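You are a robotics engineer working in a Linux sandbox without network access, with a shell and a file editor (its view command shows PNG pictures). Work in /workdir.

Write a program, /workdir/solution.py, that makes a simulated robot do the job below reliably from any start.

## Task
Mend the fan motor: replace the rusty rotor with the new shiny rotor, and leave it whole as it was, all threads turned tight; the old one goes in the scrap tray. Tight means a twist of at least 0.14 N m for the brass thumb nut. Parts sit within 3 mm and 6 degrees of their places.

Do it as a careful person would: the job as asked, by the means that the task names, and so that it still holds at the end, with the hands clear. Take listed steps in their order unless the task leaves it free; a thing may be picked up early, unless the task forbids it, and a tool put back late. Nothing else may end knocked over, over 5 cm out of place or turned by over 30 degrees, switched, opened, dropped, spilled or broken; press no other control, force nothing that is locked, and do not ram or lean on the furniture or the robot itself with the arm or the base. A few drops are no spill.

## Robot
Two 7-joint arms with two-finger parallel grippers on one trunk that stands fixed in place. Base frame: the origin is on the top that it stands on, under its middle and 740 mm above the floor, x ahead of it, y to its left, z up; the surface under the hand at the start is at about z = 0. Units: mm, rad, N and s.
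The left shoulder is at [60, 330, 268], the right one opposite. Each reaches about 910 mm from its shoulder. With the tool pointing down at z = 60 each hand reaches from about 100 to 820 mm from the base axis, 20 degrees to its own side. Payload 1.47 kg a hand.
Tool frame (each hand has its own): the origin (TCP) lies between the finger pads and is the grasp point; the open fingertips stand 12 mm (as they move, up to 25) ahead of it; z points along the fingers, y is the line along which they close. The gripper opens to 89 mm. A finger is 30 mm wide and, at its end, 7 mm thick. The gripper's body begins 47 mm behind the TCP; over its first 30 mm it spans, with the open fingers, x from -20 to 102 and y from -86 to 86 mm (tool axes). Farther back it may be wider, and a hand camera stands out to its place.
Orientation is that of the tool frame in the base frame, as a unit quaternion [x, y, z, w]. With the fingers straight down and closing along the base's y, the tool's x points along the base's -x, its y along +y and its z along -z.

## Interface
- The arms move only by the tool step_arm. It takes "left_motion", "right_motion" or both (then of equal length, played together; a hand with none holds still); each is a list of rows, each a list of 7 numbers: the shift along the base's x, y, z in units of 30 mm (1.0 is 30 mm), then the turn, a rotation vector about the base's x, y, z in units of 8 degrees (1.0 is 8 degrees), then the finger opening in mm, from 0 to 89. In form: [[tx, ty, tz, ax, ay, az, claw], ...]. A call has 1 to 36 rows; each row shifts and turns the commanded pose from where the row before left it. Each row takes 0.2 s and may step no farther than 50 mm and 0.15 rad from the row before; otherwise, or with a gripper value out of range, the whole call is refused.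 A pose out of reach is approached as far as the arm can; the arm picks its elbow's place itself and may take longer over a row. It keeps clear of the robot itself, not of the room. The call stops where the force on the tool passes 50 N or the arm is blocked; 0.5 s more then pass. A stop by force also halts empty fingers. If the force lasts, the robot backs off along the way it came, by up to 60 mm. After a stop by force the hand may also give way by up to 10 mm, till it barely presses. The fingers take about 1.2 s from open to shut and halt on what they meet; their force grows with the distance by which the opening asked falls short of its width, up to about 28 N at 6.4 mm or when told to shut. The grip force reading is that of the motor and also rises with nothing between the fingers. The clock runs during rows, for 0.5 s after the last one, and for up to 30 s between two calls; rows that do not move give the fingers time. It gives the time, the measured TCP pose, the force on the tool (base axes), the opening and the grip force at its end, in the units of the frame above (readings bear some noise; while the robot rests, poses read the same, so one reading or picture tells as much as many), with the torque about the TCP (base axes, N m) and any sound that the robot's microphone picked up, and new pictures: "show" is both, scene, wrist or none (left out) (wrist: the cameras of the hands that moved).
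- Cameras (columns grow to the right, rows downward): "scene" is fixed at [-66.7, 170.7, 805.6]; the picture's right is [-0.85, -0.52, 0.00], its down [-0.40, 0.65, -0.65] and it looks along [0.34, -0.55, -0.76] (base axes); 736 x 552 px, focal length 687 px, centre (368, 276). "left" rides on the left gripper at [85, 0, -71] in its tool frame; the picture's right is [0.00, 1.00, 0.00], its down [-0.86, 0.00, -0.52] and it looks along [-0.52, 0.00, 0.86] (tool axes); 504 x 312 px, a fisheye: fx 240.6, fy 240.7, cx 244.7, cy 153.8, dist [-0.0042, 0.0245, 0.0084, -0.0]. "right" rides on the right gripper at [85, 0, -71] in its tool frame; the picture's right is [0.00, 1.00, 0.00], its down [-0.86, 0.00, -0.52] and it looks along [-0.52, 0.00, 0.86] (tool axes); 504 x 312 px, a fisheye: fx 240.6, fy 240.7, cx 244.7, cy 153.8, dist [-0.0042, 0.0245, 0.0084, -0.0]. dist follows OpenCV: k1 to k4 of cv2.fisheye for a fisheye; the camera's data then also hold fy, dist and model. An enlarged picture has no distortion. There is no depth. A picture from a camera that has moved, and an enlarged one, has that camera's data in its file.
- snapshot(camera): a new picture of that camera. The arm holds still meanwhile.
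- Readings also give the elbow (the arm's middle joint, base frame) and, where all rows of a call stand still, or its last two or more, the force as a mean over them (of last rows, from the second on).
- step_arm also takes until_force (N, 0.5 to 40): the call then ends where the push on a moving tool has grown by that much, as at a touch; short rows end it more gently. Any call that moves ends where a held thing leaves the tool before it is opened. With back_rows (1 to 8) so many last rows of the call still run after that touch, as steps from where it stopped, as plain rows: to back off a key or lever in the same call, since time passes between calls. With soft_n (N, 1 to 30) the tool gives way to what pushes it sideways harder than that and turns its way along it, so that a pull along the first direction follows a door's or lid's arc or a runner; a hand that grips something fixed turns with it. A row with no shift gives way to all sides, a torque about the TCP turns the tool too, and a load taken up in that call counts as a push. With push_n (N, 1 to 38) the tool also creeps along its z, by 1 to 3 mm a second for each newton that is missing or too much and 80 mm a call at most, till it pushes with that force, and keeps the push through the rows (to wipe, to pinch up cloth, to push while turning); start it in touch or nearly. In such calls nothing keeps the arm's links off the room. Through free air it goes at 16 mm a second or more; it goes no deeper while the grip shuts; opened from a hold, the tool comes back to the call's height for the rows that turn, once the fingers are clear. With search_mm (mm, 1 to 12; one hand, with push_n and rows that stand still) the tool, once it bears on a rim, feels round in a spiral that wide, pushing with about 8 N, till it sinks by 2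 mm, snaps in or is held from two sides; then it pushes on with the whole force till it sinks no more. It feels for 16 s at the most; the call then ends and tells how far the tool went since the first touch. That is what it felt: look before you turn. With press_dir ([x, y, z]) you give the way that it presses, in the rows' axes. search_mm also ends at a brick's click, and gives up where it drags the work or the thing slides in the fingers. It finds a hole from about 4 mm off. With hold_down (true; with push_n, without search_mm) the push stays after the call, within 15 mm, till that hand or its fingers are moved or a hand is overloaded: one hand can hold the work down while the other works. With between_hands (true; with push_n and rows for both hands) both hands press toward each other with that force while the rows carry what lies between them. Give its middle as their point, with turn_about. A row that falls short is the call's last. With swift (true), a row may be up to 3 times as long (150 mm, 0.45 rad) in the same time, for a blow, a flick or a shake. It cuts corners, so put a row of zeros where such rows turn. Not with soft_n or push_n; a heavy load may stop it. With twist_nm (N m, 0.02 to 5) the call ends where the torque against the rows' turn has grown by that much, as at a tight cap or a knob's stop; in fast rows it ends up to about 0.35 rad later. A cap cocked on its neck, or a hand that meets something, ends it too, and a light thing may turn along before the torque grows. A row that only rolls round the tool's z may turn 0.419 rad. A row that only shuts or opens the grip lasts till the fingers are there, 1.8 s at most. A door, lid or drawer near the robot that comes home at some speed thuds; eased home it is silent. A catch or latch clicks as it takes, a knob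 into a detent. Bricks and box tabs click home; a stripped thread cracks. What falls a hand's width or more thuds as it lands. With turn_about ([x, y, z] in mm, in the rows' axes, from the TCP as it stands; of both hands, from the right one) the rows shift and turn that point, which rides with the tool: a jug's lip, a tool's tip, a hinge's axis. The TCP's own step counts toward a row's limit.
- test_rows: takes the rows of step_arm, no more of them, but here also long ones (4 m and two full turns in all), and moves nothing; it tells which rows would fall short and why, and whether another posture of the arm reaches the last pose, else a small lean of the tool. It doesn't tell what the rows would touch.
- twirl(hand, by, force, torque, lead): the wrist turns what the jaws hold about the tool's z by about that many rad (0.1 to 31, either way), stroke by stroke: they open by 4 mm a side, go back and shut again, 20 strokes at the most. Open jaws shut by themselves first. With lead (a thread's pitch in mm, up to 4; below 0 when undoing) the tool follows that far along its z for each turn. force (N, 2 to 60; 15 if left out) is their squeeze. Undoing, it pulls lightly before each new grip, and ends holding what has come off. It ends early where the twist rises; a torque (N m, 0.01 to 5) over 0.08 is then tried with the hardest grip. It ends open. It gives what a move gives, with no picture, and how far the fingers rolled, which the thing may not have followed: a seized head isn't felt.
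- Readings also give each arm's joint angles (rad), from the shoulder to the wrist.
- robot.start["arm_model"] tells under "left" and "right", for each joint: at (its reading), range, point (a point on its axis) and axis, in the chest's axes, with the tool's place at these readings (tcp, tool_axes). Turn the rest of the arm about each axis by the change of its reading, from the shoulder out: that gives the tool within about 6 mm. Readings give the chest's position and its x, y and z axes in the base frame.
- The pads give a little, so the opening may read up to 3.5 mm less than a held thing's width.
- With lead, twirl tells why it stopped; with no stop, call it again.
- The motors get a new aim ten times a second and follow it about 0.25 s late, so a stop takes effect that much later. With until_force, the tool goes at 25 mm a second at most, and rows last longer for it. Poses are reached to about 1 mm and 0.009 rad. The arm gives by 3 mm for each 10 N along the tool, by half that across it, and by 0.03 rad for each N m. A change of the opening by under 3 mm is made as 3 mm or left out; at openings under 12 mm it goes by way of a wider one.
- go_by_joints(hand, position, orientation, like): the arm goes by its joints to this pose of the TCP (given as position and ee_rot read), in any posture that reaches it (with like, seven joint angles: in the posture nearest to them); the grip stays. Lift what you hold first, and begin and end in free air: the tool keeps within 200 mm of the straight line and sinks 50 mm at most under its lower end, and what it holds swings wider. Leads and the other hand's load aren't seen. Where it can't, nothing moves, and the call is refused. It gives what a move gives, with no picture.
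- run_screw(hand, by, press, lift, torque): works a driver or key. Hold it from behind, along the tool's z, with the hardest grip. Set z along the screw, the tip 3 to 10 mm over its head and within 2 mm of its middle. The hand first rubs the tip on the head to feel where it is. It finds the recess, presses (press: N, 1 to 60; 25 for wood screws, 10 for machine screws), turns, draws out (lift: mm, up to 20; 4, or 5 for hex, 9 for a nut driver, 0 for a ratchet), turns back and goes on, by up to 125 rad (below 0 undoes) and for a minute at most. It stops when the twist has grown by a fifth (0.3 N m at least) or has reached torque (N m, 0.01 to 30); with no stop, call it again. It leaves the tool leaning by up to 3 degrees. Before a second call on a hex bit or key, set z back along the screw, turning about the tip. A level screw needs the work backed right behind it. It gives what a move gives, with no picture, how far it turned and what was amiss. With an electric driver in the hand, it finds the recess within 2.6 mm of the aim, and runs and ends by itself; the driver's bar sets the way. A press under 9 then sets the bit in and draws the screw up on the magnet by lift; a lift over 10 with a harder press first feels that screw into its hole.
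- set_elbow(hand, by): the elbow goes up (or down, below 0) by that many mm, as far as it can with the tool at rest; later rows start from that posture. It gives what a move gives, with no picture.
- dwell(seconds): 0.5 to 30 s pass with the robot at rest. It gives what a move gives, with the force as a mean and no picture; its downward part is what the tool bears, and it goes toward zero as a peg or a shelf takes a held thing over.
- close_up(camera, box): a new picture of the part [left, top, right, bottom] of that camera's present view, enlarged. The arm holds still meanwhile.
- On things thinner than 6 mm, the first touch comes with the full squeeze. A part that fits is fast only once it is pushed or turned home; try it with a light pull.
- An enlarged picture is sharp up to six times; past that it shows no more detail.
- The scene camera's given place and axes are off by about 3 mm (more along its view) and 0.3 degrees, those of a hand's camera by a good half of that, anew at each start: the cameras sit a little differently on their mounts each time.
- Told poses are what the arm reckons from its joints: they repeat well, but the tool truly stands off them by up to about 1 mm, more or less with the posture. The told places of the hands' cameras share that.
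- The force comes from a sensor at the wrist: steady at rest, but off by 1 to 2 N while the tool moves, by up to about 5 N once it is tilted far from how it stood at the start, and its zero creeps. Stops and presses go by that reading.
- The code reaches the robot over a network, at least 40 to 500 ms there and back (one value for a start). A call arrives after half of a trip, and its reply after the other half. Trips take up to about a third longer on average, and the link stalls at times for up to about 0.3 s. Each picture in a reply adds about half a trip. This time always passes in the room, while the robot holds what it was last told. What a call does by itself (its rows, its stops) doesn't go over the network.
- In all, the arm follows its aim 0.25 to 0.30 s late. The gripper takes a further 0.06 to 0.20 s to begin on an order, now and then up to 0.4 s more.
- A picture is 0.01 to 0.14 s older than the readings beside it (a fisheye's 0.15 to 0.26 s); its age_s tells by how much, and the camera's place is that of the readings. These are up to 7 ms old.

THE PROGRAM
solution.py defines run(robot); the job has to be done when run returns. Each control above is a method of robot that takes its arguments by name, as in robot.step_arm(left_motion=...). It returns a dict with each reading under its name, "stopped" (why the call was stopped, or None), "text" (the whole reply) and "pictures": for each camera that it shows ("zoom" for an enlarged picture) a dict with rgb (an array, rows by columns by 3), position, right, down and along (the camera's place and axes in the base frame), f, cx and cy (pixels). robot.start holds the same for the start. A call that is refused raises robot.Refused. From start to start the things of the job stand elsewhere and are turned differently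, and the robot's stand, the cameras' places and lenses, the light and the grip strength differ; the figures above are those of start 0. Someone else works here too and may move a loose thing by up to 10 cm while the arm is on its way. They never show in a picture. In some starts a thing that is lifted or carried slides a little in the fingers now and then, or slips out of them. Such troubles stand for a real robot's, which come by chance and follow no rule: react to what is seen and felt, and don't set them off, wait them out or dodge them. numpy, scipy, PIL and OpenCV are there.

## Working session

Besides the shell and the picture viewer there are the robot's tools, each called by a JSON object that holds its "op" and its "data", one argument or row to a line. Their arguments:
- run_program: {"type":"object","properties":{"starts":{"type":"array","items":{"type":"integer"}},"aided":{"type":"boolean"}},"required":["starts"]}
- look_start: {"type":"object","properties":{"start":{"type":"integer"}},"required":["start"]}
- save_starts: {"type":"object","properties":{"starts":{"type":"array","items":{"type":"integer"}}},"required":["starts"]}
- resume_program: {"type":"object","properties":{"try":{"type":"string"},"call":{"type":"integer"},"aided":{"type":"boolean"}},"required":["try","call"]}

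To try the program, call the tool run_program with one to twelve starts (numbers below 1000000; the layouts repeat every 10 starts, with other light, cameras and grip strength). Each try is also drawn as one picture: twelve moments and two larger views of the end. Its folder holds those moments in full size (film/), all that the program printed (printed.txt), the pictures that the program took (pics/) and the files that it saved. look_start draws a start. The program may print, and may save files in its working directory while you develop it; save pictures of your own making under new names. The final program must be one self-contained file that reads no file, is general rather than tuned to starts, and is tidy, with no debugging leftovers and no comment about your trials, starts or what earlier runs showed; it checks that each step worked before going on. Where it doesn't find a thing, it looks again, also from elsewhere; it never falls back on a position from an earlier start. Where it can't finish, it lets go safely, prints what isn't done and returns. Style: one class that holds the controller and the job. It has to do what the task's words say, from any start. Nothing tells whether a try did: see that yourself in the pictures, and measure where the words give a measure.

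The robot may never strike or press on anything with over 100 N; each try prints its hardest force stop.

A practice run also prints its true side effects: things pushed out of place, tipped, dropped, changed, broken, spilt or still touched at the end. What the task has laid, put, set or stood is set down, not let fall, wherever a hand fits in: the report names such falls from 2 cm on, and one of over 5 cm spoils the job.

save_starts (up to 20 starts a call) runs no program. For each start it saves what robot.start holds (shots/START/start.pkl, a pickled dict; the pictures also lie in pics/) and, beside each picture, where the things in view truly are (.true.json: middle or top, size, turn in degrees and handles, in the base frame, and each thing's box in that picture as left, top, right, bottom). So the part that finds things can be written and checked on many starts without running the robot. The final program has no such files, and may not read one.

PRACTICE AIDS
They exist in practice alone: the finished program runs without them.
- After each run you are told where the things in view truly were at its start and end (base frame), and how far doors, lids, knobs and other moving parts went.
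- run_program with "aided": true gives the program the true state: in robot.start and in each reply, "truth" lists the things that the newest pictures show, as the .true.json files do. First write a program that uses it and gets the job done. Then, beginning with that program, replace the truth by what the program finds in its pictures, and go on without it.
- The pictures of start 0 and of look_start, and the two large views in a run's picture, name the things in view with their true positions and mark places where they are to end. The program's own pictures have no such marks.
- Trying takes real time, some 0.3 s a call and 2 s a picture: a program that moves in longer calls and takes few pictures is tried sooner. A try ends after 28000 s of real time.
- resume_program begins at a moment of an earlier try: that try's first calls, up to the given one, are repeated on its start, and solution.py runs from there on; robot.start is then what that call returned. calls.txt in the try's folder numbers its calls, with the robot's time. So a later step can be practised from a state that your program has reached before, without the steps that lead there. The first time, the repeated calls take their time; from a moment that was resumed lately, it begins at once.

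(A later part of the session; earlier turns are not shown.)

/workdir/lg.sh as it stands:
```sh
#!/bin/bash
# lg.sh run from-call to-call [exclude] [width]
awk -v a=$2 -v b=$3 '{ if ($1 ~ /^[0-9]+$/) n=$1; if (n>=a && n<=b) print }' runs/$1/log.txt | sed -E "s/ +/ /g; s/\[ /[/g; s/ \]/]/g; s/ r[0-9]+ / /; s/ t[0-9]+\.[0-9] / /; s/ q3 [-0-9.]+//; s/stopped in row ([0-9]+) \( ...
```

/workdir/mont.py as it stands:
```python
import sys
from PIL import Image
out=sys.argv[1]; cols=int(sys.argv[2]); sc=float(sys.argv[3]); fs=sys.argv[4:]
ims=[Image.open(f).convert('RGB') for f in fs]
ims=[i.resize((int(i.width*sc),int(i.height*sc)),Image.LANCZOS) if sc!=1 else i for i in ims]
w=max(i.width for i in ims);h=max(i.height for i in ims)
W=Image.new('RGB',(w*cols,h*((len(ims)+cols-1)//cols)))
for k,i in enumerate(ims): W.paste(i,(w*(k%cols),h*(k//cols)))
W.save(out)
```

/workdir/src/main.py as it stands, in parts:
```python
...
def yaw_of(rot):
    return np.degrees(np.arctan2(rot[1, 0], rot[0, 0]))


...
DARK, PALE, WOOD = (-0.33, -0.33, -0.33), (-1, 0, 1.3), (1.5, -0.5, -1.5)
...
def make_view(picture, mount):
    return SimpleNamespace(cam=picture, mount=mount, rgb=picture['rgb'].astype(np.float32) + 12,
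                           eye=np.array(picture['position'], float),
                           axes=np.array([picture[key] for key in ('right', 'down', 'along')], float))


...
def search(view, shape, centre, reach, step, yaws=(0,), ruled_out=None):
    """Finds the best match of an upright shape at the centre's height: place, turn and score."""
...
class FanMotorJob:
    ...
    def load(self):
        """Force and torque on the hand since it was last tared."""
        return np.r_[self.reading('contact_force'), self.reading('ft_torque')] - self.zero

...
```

```bash
cd /workdir && ./lg.sh 034_start94 333 400 'test|close_up|-> fit|-> search|== sight' 170 | head -100
```

```text
 333 step1 [351.5 670.6 54.8] yaw49.5/tilt0.3 F [-0.2 0.1 1.1] T [-0.03 -0.05 -0.01] op 31.5 0.2 head pan, tilt: [0.103, 1.136]
 334 step1 [351.6 670.3 27.9] yaw49.5/tilt0.3 F [-0.3 0. 0.9] T [-0.03 -0.05 0.] op 31.5 0.0 uf4 head pan, tilt: [0.103, 1.136]
 335 step2 [351.6 670.3 28.1] yaw49.0/tilt0.3 F [-0.6 0. 1.2] T [-0.03 -0.11 -0.01] op 22.0 27.2 head pan, tilt: [0.103, 1.136]
 -> close_on => True
 336 step1 [351.2 670.6 53.7] yaw49.0/tilt0.3 F [-0.5 0.2 0.9] T [-0.06 -0.08 -0.02] op 22.0 27.7 uf9 head pan, tilt: [0.103, 1.136]
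 T nut (350,670,33,-42,0) (226,46,123,164,0)
== visit_motor
 337 step7 [350.8 669.9 279.3] yaw49.0/tilt0.3 F [0. 0.5 0.3] T [-0.09 -0.01 -0.01] op 22.0 27.4 head pan, tilt: [0.103, 1.136]
 T nut (350,669,259,-42,0) (226,46,123,164,0)
 338 go_b [341.9 482.7 303.7] yaw28.6/tilt1.1 F [2. -1. 2.9] T [0.06 0.19 0.01] op 0.0 22.9 head pan, tilt: [0.103, 1.136] | heard: thud | stopped (left hand): the held t
 T nut (357,501,8,-134,0) (226,46,123,164,0)
== recover
 339 step2 [341.6 485.3 302.1] yaw29.0/tilt1.0 F [-0.1 0.2 1.1] T [-0.05 -0.03 -0.02] op 31.9 0.1 head pan, tilt: [0.103, 1.136]
 340 step1 [341.6 485.4 301.8] yaw28.9/tilt0.2 F [0. 0.1 0.7] T [-0.05 -0.01 -0.01] op 31.9 0.1 head pan, tilt: [0.103, 1.136]
== screw_on first nut
== put_on first nut
== pick_up first nut
== locate first nut
 341 go_b [342.2 482.9 280.9] yaw28.5 F [-0.2 0.2 1.1] T [-0.05 -0.04 -0.02] op 31.9 0.0 head pan, tilt: [0.103, 1.136]
 -> sight => False
 -> best ([357.37 501.26 0.] yaw0.0 0.95 0 28.44) {0: 0.95, 48: 0.8, 180: 0.84, 90: 0.7}
 -> sight_stray => True
 -> locate => True
== try_to_take first nut
== rescue first nut
== stray_grip first nut
 -> stray_grip => ([352.39 502.74 31.36] yaw163.4/tilt25.0 32)
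== hover [352.39 502.74 31.36] yaw163.4/tilt25.0 32
 346 go_b [352.3 502.9 280.8] yaw30.9/tilt0.1 F [-0.5 0.1 1.1] T [-0.05 -0.1 -0.01] op 31.9 0.1 head pan, tilt: [0.103, 1.136]
 347 step6 [352.8 502.7 280.3] yaw163.4/tilt0.2 F [-0.2 0.1 1.] T [-0.03 -0.04 -0.02] op 31.9 0.2 head pan, tilt: [0.103, 1.136]
 348 step4 [352.4 503.1 279.9] yaw163.0/tilt25.0 F [0.8 0.1 0.7] T [-0.02 0.15 -0.05] op 31.9 0.0 head pan, tilt: [0.103, 1.136]
 349 step5 [352.9 503.4 75.9] yaw163.2/tilt25.0 F [0.4 -0.5 0.6] T [0.06 0.1 0.] op 31.9 0.0 uf8 head pan, tilt: [0.103, 1.136]
 -> best ([359.22 500.64 0.] yaw0.0 0.85 0 29.94) {0: 0.85, 48: 0.72, 180: 0.48, 90: 0.7}
 -> sight_stray => True
== stray_grip first nut
 -> stray_grip => ([354.21 501.99 31.36] yaw164.9/tilt25.0 32)
== close_on first nut ([354.21 501.99 31.36] yaw164.9/tilt25.0 32)
 353 step1 [353.8 502. 76.1] yaw164.5/tilt24.9 F [0.9 -0.1 0.6] T [0. 0.15 -0.03] op 31.9 0.0 head pan, tilt: [0.103, 1.136]
 354 step2 [354.7 502.4 30.4] yaw164.6/tilt24.9 F [0.7 -0.5 0.6] T [0.06 0.12 0.01] op 31.9 0.2 uf4 head pan, tilt: [0.103, 1.136]
 355 step2 [354.6 502.4 30.6] yaw164.6/tilt24.9 F [0.7 -0.4 0.7] T [0.05 0.13 0.] op 22.0 28.0 head pan, tilt: [0.103, 1.136]
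 T nut (358,502,8,-134,0) (226,46,123,164,0)
 -> close_on => True
== lay_down first nut -25.00
 356 step1 [353.5 502.1 55.4] yaw164.4/tilt25.0 F [0.7 -0.5 0.2] T [0.06 0.12 0.] op 22.0 27.6 uf9 head pan, tilt: [0.103, 1.136]
 T nut (357,502,33,-134,0) (226,46,123,164,0)
 357 step7 [354.2 502.2 279.5] yaw164.6/tilt24.8 F [1. 0. 0.1] T [0. 0.13 -0.04] op 22.0 27.9 head pan, tilt: [0.103, 1.136]
 T nut (357,501,257,-134,0) (226,46,123,164,0)
 358 step4 [354.3 502.2 278.5] yaw164.6/tilt0.1 F [-0.3 0. 0.3] T [-0.02 -0.05 -0.01] op 22.0 28.0 head pan, tilt: [0.103, 1.136]
 T nut (348,504,256,-132,25) (226,46,123,164,0)
 T nut (348,504,257,-132,25) (226,46,123,164,0)
== hover [345.36 671.73 30.59] yaw159.5/tilt25.0 37
 360 go_b [345.5 671.4 280.4] yaw50.2/tilt0.3 F [0. 0.1 0.9] T [-0.05 0. -0.02] op 22.0 28.1 head pan, tilt: [0.103, 1.136]
 T nut (349,677,258,114,25) (226,46,123,164,0)
 361 step5 [345.2 671.9 280.3] yaw159.4/tilt0.1 F [-0.5 0.1 0.7] T [-0.04 -0.09 -0.02] op 22.0 27.9 head pan, tilt: [0.103, 1.136]
 T nut (339,674,258,-137,25) (226,46,123,164,0)
 362 step4 [345.8 671.9 280.5] yaw159.4/tilt25.3 F [0.7 0. 0.4] T [0. 0.13 -0.03] op 22.0 27.6 head pan, tilt: [0.103, 1.136]
 T nut (349,671,258,-139,1) (226,46,123,164,0)
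 363 step5 [345.4 672.7 87.3] yaw159.4/tilt25.2 F [1. -0.5 0.6] T [0.06 0.18 -0.01] op 0.0 17.4 uf8 head pan, tilt: [0.103, 1.136] | stopped in row 5 (left hand): the hel
 T nut (356,673,10,-105,49) (226,46,123,164,0)
== recover
 364 step2 [345.5 672.6 87.1] yaw159.4/tilt25.2 F [1. -0.6 0.5] T [0.07 0.17 -0.01] op 31.9 0.0 head pan, tilt: [0.103, 1.136]
 T nut (356,673,10,-106,47) (226,46,123,164,0)
 365 step6 [344.7 672.2 279.9] yaw159.4/tilt25.1 F [0.9 -0.2 0.2] T [0. 0.13 -0.03] op 31.9 0.1 head pan, tilt: [0.103, 1.136]
 366 step4 [345.2 672.6 279.5] yaw159.5/tilt0.3 F [-0.2 0.4 0.9] T [-0.09 -0.03 -0.01] op 31.9 0.0 head pan, tilt: [0.103, 1.136]
== screw_on first nut
== put_on first nut
== pick_up first nut
== locate first nut
 367 go_b [345.4 672.5 279.6] yaw50.3/tilt0.1 F [-0.3 -0.1 0.7] T [0. -0.04 -0.01] op 31.9 0.0 head pan, tilt: [0.103, 1.136]
 -> sight => True
 -> locate => True
== try_to_take first nut
== rescue first nut
== stray_grip first nut
 -> stray_grip => ([364.28 675.86 27.4] yaw24.9 32)
== hover [364.28 675.86 27.4] yaw24.9 32
 371 go_b [363.7 675.9 279.2] yaw48.9/tilt0.1 F [-0.1 0.2 1.1] T [-0.05 -0.03 -0.01] op 31.9 0.0 head pan, tilt: [0.103, 1.136]
 372 step2 [363.8 675.4 280.3] yaw24.5/tilt0.1 F [-0.4 0.2 1.2] T [-0.05 -0.06 -0.01] op 31.9 0.0 head pan, tilt: [0.103, 1.136]
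 373 step1 [363.7 675.5 280.2] yaw24.6/tilt0.2 F [-0.4 0.3 1.1] T [-0.07 -0.06 -0.01] op 31.9 0.0 head pan, tilt: [0.103, 1.136]
 374 step5 [364.4 675.9 72.2] yaw24.6/tilt0.2 F [-0.9 0.3 0.9] T [-0.07 -0.13 -0.02] op 31.9 0.0 uf8 head pan, tilt: [0.103, 1.136]
 -> best ([357.93 672.3 0.] yaw0.0 0.79 48 339.02) {0: 0.69, 48: 0.79, 180: 0.74, 90: 0.7}
 -> sight_stray => True
== stray_grip first nut
 -> stray_grip => ([351.39 674.8 27.4] yaw159.0 32)
 378 step6 [364.5 675.6 280.7] yaw24.6 F [0.1 0. 0.7] T [-0.02 0.01 -0.02] op 31.9 0.0 head pan, tilt: [0.103, 1.136]
 379 step1 [364.5 675.6 279.9] yaw24.6/tilt0.2 F [0.1 0. 0.7] T [-0.02 0. -0.01] op 31.9 0.0 head pan, tilt: [0.103, 1.136]
== hover [351.39 674.8 27.4] yaw159.0 32
 380 go_b [350.8 675.1 279.6] yaw50.1/tilt0.1 F [-0.5 0.3 0.9] T [-0.06 -0.07 -0.01] op 31.9 0.2 head pan, tilt: [0.103, 1.136]
 381 step5 [350.9 675.1 279.5] yaw158.7/tilt0.1 F [-0.5 0.2 0.9] T [-0.04 -0.08 -0.01] op 31.9 0.2 head pan, tilt: [0.103, 1.136]
 382 step1 [351. 675.1 279.5] yaw158.8/tilt0.1 F [-0.4 0.2 0.9] T [-0.05 -0.06 -0.02] op 31.9 0.1 head pan, tilt: [0.103, 1.136]
 383 step5 [351.7 674.3 73.] yaw158.8/tilt0.1 F [-0.1 0. 1.1] T [-0.02 -0.02 -0.01] op 31.9 0.0 uf8 head pan, tilt: [0.103, 1.136]
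 -> best ([357.31 672.3 0.] yaw0.0 0.89 48 358.96) {0: 0.43, 48: 0.89, 180: 0.49, 90: 0.61}
 -> sight_stray => True
== stray_grip first nut
 -> stray_grip => ([364.31 672.17 27.4] yaw-1.0 32)
 387 step6 [351.4 674.5 281.3] yaw158.8/tilt0.2 F [-0.5 -0.3 1.2] T [0.02 -0.08 -0.01] op 31.9 0.1 head pan, tilt: [0.103, 1.136]
 388 step1 [351.5 674.6 280.6] yaw158.8/tilt0.1 F [-0.4 -0.3 1.] T [0.01 -0.07 -0.01] op 31.9 0.0 head pan, tilt: [0.103, 1.136]
== hover [364.31 672.17 27.4] yaw-1.0 32
 389 go_b [363.8 671.8 279.6] yaw48.5/tilt0.1 F [-0.6 -0.1 1.1] T [-0.01 -0.08 -0.01] op 31.9 0.1 head pan, tilt: [0.103, 1.136]
 390 step3 [364.3 672.3 279.6] yaw-1.5/tilt0.1 F [-0.4 0.5 1.2] T [-0.08 -0.08 -0.01] op 31.9 0.0 head pan, tilt: [0.103, 1.136]
```

```bash
cd /workdir && ./lg.sh 034_start101 372 473 'test|close_up|-> fit|-> search|== sight|== hover|== stray_grip|== locate|== visit' 150 | sed -E 's/ T \[[^]]*\]//; s/\(188,-109,122,-91,0\)//' | head -120
```

```text
== upright_grip first nut [250. -190. 0.] (14 12)
 -> upright_grip => ([250. -190. 28.] yaw-68.6 32)
 -> choose_spot => ([250. -190. 28.] yaw-68.6 32)
 375 step4 [190. -13. 280.4] yaw-152.3/tilt0.2 F [0. -0.1 -0.3] op 21.6 28.5 
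 T nut (190,-13,259,-10,0) 
 376 go_b [249.4 -189.8 279.9] yaw36.3/tilt0.2 F [0. 0. -0.5] op 21.6 27.0 
 T nut (250,-190,258,178,0) 
 377 step5 [249.7 -189.9 279.5] yaw-36.9/tilt0.3 F [-0.3 0.1 0.] op 0.0 23.0 heard: thud | stopped in row 4 (right hand): the held thi
 T nut (256,-160,8,-144,180) 
== recover
 378 step2 [249.7 -189.9 279.6] yaw-37.0/tilt0.3 F [-0.2 0.1 -0.1] op 32.0 0.0 
 379 step1 [249.7 -189.9 279.6] yaw-36.9/tilt0.3 F [-0.2 0.1 -0.1] op 32.0 0.1 
== take_off first nut
== take_out first nut
== pick_up first nut
 380 go_b [250. -190. 280.1] yaw36.6/tilt0.2 F [-0.1 0. -0.2] op 32.0 0.1 
 -> sight => False
 -> best ([254.03 -168.24 0.] yaw0.0 0.26 90 306.45) {0: 0.15, 48: 0.25, 180: 0.15, 90: 0.26}
 -> sight_stray => False
 384 go_b [144.2 149.8 280.5] yaw79.9/tilt0.2 F [-0.1 0. -0.1] op 32.0 0.0 
 387 go_b [249.9 -189.4 280.2] yaw36.6/tilt0.2 F [-0.1 0.1 -0.1] op 32.0 0.1 
 -> sight => False
 -> best ([254.03 -168.24 0.] yaw0.0 0.26 90 306.45) {0: 0.19, 48: 0.23, 180: 0.18, 90: 0.26}
 -> sight_stray => False
 391 go_b [250. -189.3 280.3] yaw36.6/tilt0.2 F [0. -0.1 0.] op 32.0 0.0 
 394 go_b [257.4 -160.3 280.1] yaw40.6/tilt0.2 F [-0.3 0. 0.] op 32.0 0.1 
 -> sight => True
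 -> locate => True
== try_to_take first nut
== rescue first nut
 -> stray_grip => ([262.78 -162.79 27.4] yaw-30.0 32)
 398 go_b [262.5 -163.9 280.1] yaw39.6/tilt0.3 F [-0.1 0.1 0.1] op 32.0 0.0 
 399 step3 [263. -163.1 279.7] yaw-30.3/tilt0.1 F [0. -0.1 0.] op 32.0 0.0 
 400 step1 [263.1 -163.2 279.7] yaw-29.9/tilt0.2 F [0. -0.1 0.] op 32.0 0.1 
 401 step5 [262.8 -162.2 72.6] yaw-29.9/tilt0.1 F [-0.1 -0.1 0.] op 32.0 0.1 uf8 
 -> best ([255.48 -159.9 0.] yaw0.0 1.00 180 40.95) {0: 0.77, 48: 0.86, 180: 1.0, 90: 0.74}
 -> sight_stray => True
 -> stray_grip => ([260.77 -155.32 27.4] yaw41.0 32)
 405 step6 [262.6 -162.1 279.7] yaw-30.0/tilt0.2 F [-0.1 -0.1 -0.1] op 32.0 0.1 
 406 step1 [262.7 -162.1 279.4] yaw-30.0/tilt0.2 F [0. -0.2 0.] op 32.0 0.1 
 407 go_b [260.3 -155.6 279.9] yaw41.2/tilt0.1 F [0.1 -0.1 -0.1] op 32.0 0.0 
 408 step1 [260.3 -155.6 280.] yaw41.0/tilt0.1 F [0. -0.1 0.] op 32.0 0.0 
 409 step5 [261.4 -155. 72.] yaw41.0/tilt0.1 F [-0.1 -0.1 0.1] op 32.0 0.0 uf8 
 -> best ([255.48 -160.52 0.] yaw0.0 1.00 180 41.03) {0: 0.79, 48: 0.8, 180: 1.0, 90: 0.75}
 -> sight_stray => True
 -> stray_grip => ([260.76 -155.93 27.4] yaw41.0 32)
== close_on first nut ([260.76 -155.93 27.4] yaw41.0 32)
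 413 step1 [261.4 -155.1 72.] yaw41.0/tilt0.1 F [-0.1 0. 0.1] op 32.0 0.1 
 414 step1 [261.2 -155.1 36.7] yaw41.0/tilt0.2 F [0. -0.4 1.4] op 32.0 0.1 uf4 TOUCH1
 -> close_on => False
 415 step7 [261.1 -155.3 280.4] yaw41.0/tilt0.1 F [0. -0.2 0.2] op 32.0 0.0 
 416 step1 [261.1 -155.3 280.1] yaw41.0/tilt0.1 F [0.1 -0.3 0.1] op 32.0 0.0 
 417 go_b [261. -155.3 280.1] yaw41.0 F [0. -0.2 0.1] op 32.0 0.0 
 418 step1 [261. -155.3 280.1] yaw41.0 F [0.1 -0.2 0.1] op 32.0 0.1 
 419 step5 [260.9 -156.5 72.8] yaw41.0/tilt0.1 F [0. 0. 0.2] op 32.0 0.0 uf8 
 -> best ([255.48 -159.9 0.] yaw0.0 0.97 180 40.92) {0: 0.79, 48: 0.79, 180: 0.97, 90: 0.75}
 -> sight_stray => True
 -> stray_grip => ([262.1 -162.19 27.4] yaw-19.1 32)
 423 step6 [260.9 -156.7 280.3] yaw41.0/tilt0.1 F [-0.2 0. 0.2] op 32.0 0.1 
 424 step1 [261. -156.5 280.4] yaw41.0/tilt0.1 F [0. -0.1 0.2] op 32.0 0.1 
 425 step1 [261. -156.5 280.4] yaw41.0/tilt0.1 F [0. -0.1 0.2] op 32.0 0.0 
== make_room first nut [255.48 -159.9 0.]
 426 go_b [255.8 -159.3 280.2] yaw41.0/tilt0.1 F [0. -0.1 0.2] op 32.0 0.0 
 -> sight => False
 -> best ([255.48 -159.9 0.] yaw0.0 0.90 180 41.03) {0: 0.86, 48: 0.78, 180: 0.9, 90: 0.81}
 -> sight_stray => True
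 -> locate => True
== try_to_take first nut
== rescue first nut
 -> stray_grip => ([262.1 -162.18 27.4] yaw-19.0 32)
 431 go_b [262.8 -161.8 280.3] yaw39.8/tilt0.1 F [-0.1 -0.1 0.1] op 32.0 0.2 
 432 step3 [262. -161.5 280.1] yaw-19.2/tilt0.2 F [0. -0.1 0.2] op 32.0 0.1 
 433 step1 [262.1 -161.6 280.] yaw-18.9/tilt0.2 F [0. -0.2 0.2] op 32.0 0.2 
 434 step5 [262. -162.6 72.4] yaw-18.9/tilt0.2 F [-0.1 -0.2 0.2] op 32.0 0.1 uf8 
 -> best ([255.48 -159.9 0.] yaw0.0 0.99 180 41.03) {0: 0.75, 48: 0.86, 180: 0.99, 90: 0.8}
 -> sight_stray => True
 -> stray_grip => ([262.1 -162.18 27.4] yaw-19.0 32)
== close_on first nut ([262.1 -162.18 27.4] yaw-19.0 32)
 438 step1 [261.8 -162.6 72.3] yaw-18.9/tilt0.2 F [0. -0.2 0.1] op 32.0 0.0 
 439 step2 [261.7 -162.4 27.] yaw-18.9/tilt0.2 F [0. -0.1 0.3] op 32.0 0.0 uf4 
 440 step2 [261.7 -162.5 27.1] yaw-18.9/tilt0.2 F [-0.1 -0.3 0.5] op 22.0 27.5 
 -> close_on => True
== lay_down first nut 66
 441 step1 [261.5 -162.1 52.7] yaw-18.9/tilt0.2 F [-0.1 -0.3 -0.2] op 22.0 27.8 uf9 
 T nut (256,-160,33,-144,180) 
 442 step7 [262. -162.2 280.] yaw-18.9/tilt0.3 F [0.1 0.2 0.3] op 22.0 27.7 
 T nut (256,-160,261,-144,180) 
 443 step1 [262.1 -162.1 279.7] yaw-18.9/tilt0.2 F [-0.1 -0.1 -0.1] op 22.0 27.8 
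 T nut (256,-160,260,-144,180) 
 445 go_b [271. -421.9 280.3] yaw-23.3/tilt0.2 F [0.1 0. 0.] op 22.0 28.2 
 T nut (265,-419,261,-149,180) 
 446 go_b [148.4 -623.1 279.4] yaw-73.2/tilt0.8 F [0.9 2.1 -0.8] op 22.0 27.9 
 T nut (147,-617,260,161,179) 
 447 step4 [148.6 -623.7 280.3] yaw18.9/tilt0.1 F [-0.2 -0.2 0.] op 22.0 28.5 
 T nut (143,-626,261,-106,180) 
 448 step9 [148.5 -624.5 280.6] yaw18.6/tilt65.5 F [0.4 0.5 -2.] op 22.0 27.1 
 T nut (163,-619,267,-87,114) 
 449 step5 [148.3 -624.9 68.6] yaw18.5/tilt65.4 F [0.3 0.4 -2.1] op 22.0 27.3 uf8 
 T nut (163,-620,55,-87,115) 
 450 step13 [149. -624.5 26.7] yaw18.6/tilt65.3 F [0.2 0.4 -2.2] op 21.6 27.7 uf2.5 TOUCH13
 T nut (163,-619,13,-88,115) 
== release
 451 step2 [149. -624.4 26.8] yaw18.7/tilt65.4 F [0.2 0.3 -1.9] op 32.0 0.0 
 T nut (149,-629,10,-16,32) 
 452 step8 [148.5 -624.3 280.7] yaw18.6/tilt65.3 F [0.3 0.3 -2.] op 31.6 0.0 
 T nut (145,-630,8,-12,0) 
 453 step9 [148.8 -624.9 280.5] yaw18.8/tilt0.3 F [-0.1 0. 0.] op 31.6 0.1 
 454 go_b [160.4 -620.1 280.2] yaw-70.9/tilt0.3 F [-0.1 -0.1 0.2] op 31.6 0.1 
 -> sight => False
 -> best ([144.53 -630.52 0.] yaw0.0 0.92 0 -70.97) {0: 0.92, 48: 0.78, 180: 0.83, 90: 0.72}
 -> sight_stray => True
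 -> locate => True
== try_to_take first nut
== rescue first nut
 -> stray_grip => ([146.81 -637.14 27.4] yaw-71.0 32)
 459 go_b [153.1 -627.2 275.3] yaw-69.6/tilt3.9 F [11.8 32.5 -4.] op 31.6 0.1 
 460 step1 [154.5 -625.3 276.8] yaw-69.6/tilt2.4 F [12.2 43.6 -0.9] op 31.6 0.2 
 461 step5 [155.1 -628.4 273.9] yaw-69.0/tilt5.0 F [0.2 0.2 0.8] op 31.6 0.1 uf8 TOUCH1
 -> best ([144.53 -630.52 0.] yaw0.0 0.91 0 -74.29) {0: 0.91, 48: 0.78, 180: 0.84, 90: 0.71}
 -> sight_stray => True
```

```bash
cd /workdir
cat tmp/t5.py; ls runs/034_start101/pics | head -8; python mont.py tmp/a.png 3 1.0 $(for r in 101 93 90; do ls runs/034_start$r/pics/*_right.png | sed -n 2p; done) $(for r in 101 94 99; do ls runs/034_start$r/pics/*_left.png | sed -n 2p; done) $(for r in 94 99 97; do ls runs/034_start$r/pics/*_right.png | sed -n 2p; done)
```

```text
import pickle,sys,time; sys.path[:0]=['.','src']
from main import *; from util import grid
ims=[]
for s in (0,1,2,3,4,5,6,8,9):
    S=pickle.load(open(f'data/state{s}.pkl','rb'))
    vs=[make_view(v,S['mount']) for v in S['views']]
    J=FanMotorJob(SimpleNamespace(start=S["start"],Refused=ValueError)); J.hand=S['hand']; J.motor,J.rest,J.tray=S['motor'],S['rest'],S['tray']
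    J.new_rotor.place,J.new_rotor.in_motor=S['rotor'],False
    J.sockets=[J.rest[1].T@(at_height(p,12)-J.rest[0]) for p in (S['rotor'],S['socket'])]
    J.clutter=clutter(vs[:2],(300,J.motor[0][1]),(320,760))
    J.in_reach=lambda p:True
    g=level_grid(np.array([280,S['motor'][0][1]+60,0]),(90,240),2.8)
    im=np.nan_to_num(colours(vs[0 if S['hand']=='left' else 1],g)-12).clip(0,255).astype(np.uint8)
    px=lambda p: tuple(((p-g[0,0])[:2]/2.8).astype(int)[::-1].tolist())
    for p in J.clutter: cv2.circle(im,px(p),0,(255,0,255))
    t=time.time()
    try: J.plan_spots()
    except RuntimeError as e: print(s,e); ims.append(im[::-1,::-1]); continue
    for part,c in zip((*J.nuts,J.cover,J.spacer),((255,255,0),(255,128,0),(0,255,0),(0,255,255))):
        h=J.choose_spot(part); p=part.spot; part.place,part.in_motor,part.handled=p,False,True; part.rot=yawed(h+yaw_of(J.motor[1])-J.outward(J.motor[0]))
        print(p.round(),round(h-J.outward(p)),round(float(J.leeway(p))),end=' | ')
        for x,r,_,_ in part.discs: cv2.circle(im,px(p+x*part.rot[:,0]),int(r/2.8),c,-1)
    print(s,round(time.time()-t,1))
    ims.append(im[::-1,::-1])
grid(ims,3,'tmp/m.png')
000_left.json
000_left.png
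000_right.json
000_right.png
000_scene.json
000_scene.png
005_left.json
005_left.png
```

View /workdir/tmp/a.png

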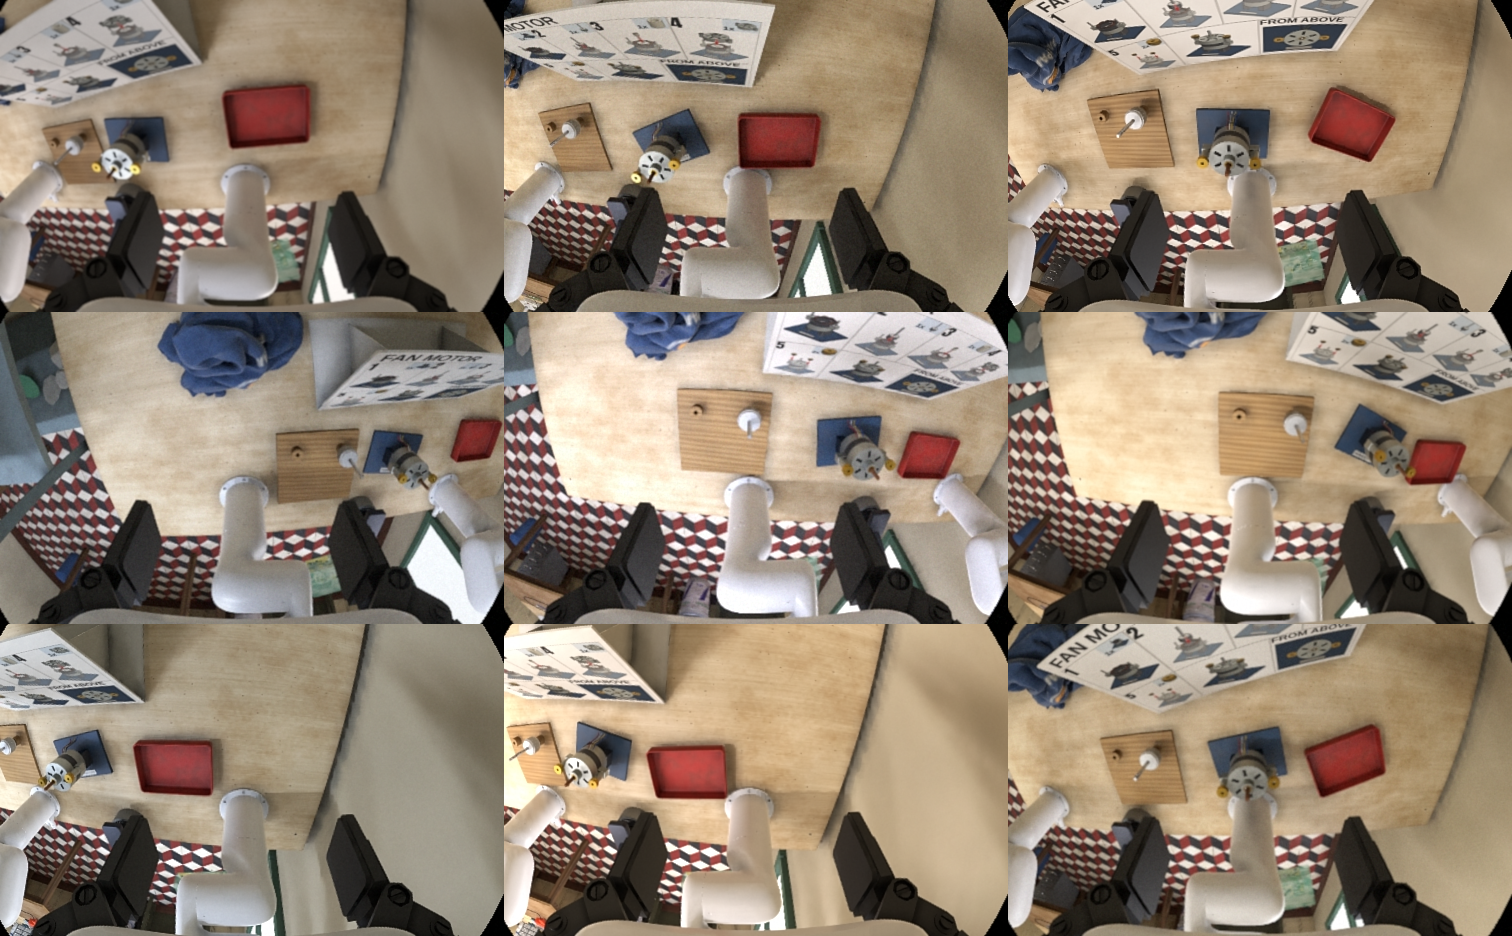

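```bash
cd /workdir && cat util.py | head -30; cat > tmp/t20.py <<'E'
import sys,glob,json; sys.path[:0]=['.','src']
from main import *
from PIL import Image
TR={0:-563,1:-376,2:-518,3:-399,4:-169,5:-564,6:-554,7:-551,8:-517,9:-186}
END=np.array([[x,0,0,0,1,0,*DARK] for x in range(-240,241,20)],float)
res={}
for d in sorted(glob.glob('runs/0[13][1478]_start*')):
    n=int(d.split('start')[1]); fs=sorted(glob.glob(d+'/pics/*_right.png'))
    if len(fs)<2: continue
    f=fs[1]; c=json.load(open(f[:-3]+'json')); c['rgb']=np.array(Image.open(f).convert('RGB'))
    v=make_view(c,np.zeros(6))
    p,r,s=search(v,END,np.array([300.,TR[n%10]-400,0]),(0,250),4,np.arange(-6,6.1,.5))
    res.setdefault(n%10,[]).append('%d/%.1f/%.2f'%(p[1],yaw_of(r),s))
for k in sorted(res): print(k,TR[k],' '.join(res[k]))
E
python tmp/t20.py
```

```text
import json, numpy as np, cv2
from PIL import Image
def load(path):
    c=json.load(open(path[:-4]+'.json'))
    c['rgb']=np.array(Image.open(path).convert('RGB'))
    for k in ('position','right','down','along'): c[k]=np.array(c[k],float)
    return c
def draw(view,shape,place,rot,scale=2,found=None,im=None,col=(0,255,0)):
    if im is None: im=cv2.resize(view.cam['rgb'],None,fx=scale,fy=scale,interpolation=cv2.INTER_CUBIC).copy()
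    p,n=view.outline(shape,place,rot)
    for u in view.project(place+p@rot.T): cv2.circle(im,tuple(((u*scale-.5)*16).astype(int).tolist()),20,col,-1,cv2.LINE_AA,4)
    return im
LAY={0:((207,-288,-92),(215,-34,-88),(272,-86),(231,-563,-109)),1:((189,-61,-91),(143,151,-85),(203,101),(250,-376,-84)),2:((261,-281,-86),(201,-15,-76),(268,-54),(269,-518,-81)),3:((185,-146,-70),(192,152,-87),(251,100),(192,-399,-89)),4:((219,93,-84),(235,387,-94),(286,328),(186,-169,-93)),5:((210,-261,-92),(186,-37,-70),(257,-70),(253,-564,-86)),6:((252,-264,-78),(185,-30,-90),(240,-85),(281,-554,-91)),7:((205,-322,-78),(171,-57,-87),(229,-110),(202,-551,-66)),8:((232,-304,-104),(197,-28,-77),(263,-70),(231,-517,-87)),9:((226,43,-112),(224,305,-92),(277,247),(169,-186,-90))}
def grid(ims,cols,out):
    w=max(i.shape[1] for i in ims);h=max(i.shape[0] for i in ims)
    W=np.zeros((h*((len(ims)+cols-1)//cols),w*cols,3),np.uint8)
    for k,i in enumerate(ims): W[h*(k//cols):h*(k//cols)+i.shape[0],w*(k%cols):w*(k%cols)+i.shape[1]]=i
    Image.fromarray(W).save(out)
np.set_printoptions(precision=2,suppress=True,linewidth=200)
0 -563 -907/3.5/0.91 -899/3.5/0.87 -899/4.0/0.91 -907/4.5/0.84 -899/4.5/0.90
1 -376 -700/5.0/0.96 -696/5.0/0.96 -700/5.5/0.96 -696/5.0/0.96 -692/4.5/0.96 -696/5.0/0.96 -696/5.0/0.96
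2 -518 -922/6.0/0.73 -922/5.5/0.82 -922/6.0/0.85 -922/6.0/0.86
3 -399 -743/-3.0/0.93 -743/-3.0/0.94 -739/-3.0/0.95 -739/-3.5/0.94
4 -169 -557/-6.0/0.92 -557/-6.0/0.92 -557/-6.0/0.92 -553/-6.0/0.92 -553/-6.0/0.92
5 -564 -892/6.0/0.79 -892/6.0/0.76 -900/6.0/0.68 -888/6.0/0.84 -892/6.0/0.69
6 -554 -898/5.5/0.82 -906/5.5/0.86 -902/5.5/0.77 -906/5.5/0.79
7 -551 -919/0.5/0.83 -919/0.5/0.83 -919/0.5/0.85 -919/0.5/0.84 -919/0.5/0.77
8 -517 -917/6.0/0.84 -921/6.0/0.86 -929/6.0/0.84 -921/6.0/0.70
9 -186 -586/-6.0/0.92 -590/-6.0/0.96 -586/-6.0/0.92 -582/-6.0/0.92 -586/-6.0/0.96
```

```bash
cd /workdir && grep -h "search_mm" runs/034_start92/log.txt | head -8 | sed -E 's/.*search_mm/search_mm/' | cut -c1-330; grep -h "search_mm" runs/034_start9[479]/log.txt | sed -E 's/.*search_mm/search_mm/' | cut -c1-300; python - <<'E'
import re
for r in ('034_start92','034_start93','034_start96','034_start97','034_start99'):
    L=open(f'runs/{r}/log.txt').read().split('\n'); out=[]
    for i,l in enumerate(L):
        if l.startswith('== insert shiny'):
            for j in range(i,0,-1):
                if 'close_up' in L[j]: out.append(L[j].split()[0]); break
    print(r,out)
E
```

```text
search_mm': 3} the right tool went since the first touch: [-0.1, 0.0, -0.2]
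search_mm': 4} the right tool went since the first touch: [0.4, -0.4, -0.1]
search_mm': 6} the right tool went since the first touch: [-0.8, 1.7, -0.2]
search_mm': 3} the right tool went since the first touch: [2.0, 0.5, 0.6]
search_mm': 4} the right tool went since the first touch: [-0.7, 3.1, -0.1]
search_mm': 6} the right tool went since the first touch: [-1.4, -2.5, -0.1]
search_mm': 3} the right tool went since the first touch: [0.3, -2.1, -0.3]
search_mm': 4} the right tool went since the first touch: [-0.1, 1.0, -0.4]
search_mm': 3} the left tool went since the first touch: [-1.4, 1.8, -2.1] | head pan, tilt: [0.103, 1.136] | stopped in row 2 (left hand): it sank and bears again, or is held from two sides; the commanded pose is now the measured one
search_mm': 4} the left tool went since the first touch: [0.2, -1.3, -30.5] | head pan, tilt: [0.103, 1.136] | stopped in row 2 (left hand): it sank and bears again, or is held from two sides; the commanded pose is now the measured one
search_mm': 3} the left tool went since the first touch: [0.2, -0.1, -0.1] | head pan, tilt: [0.103, 1.136] | stopped in row 2 (left hand): it sank and bears again, or is held from two sides; the commanded pose is now the measured one
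search_mm': 3} the right tool went since the first touch: [-0.3, 0.1, -33.0] | stopped in row 2 (right hand): it sank and bears again, or is held from two sides; the commanded pose is now the measured one
search_mm': 3} the right tool went since the first touch: [-0.4, -0.2, -3.8] | stopped in row 2 (right hand): it sank and bears again, or is held from two sides; the commanded pose is now the measured one
search_mm': 3} the left tool went since the first touch: [-0.2, 0.9, -18.1] | stopped in row 2 (left hand): it sank and bears again, or is held from two sides; the commanded pose is now the measured one
search_mm': 3} the left tool went since the first touch: [-0.1, 0.1, 0.0] | stopped in row 2 (left hand): it sank and bears again, or is held from two sides; the commanded pose is now the measured one
034_start92 ['1838', '1859', '1880', '1902', '1924', '1946', '1966']
034_start93 ['193']
034_start96 ['183']
034_start97 ['345']
034_start99 ['215']
```

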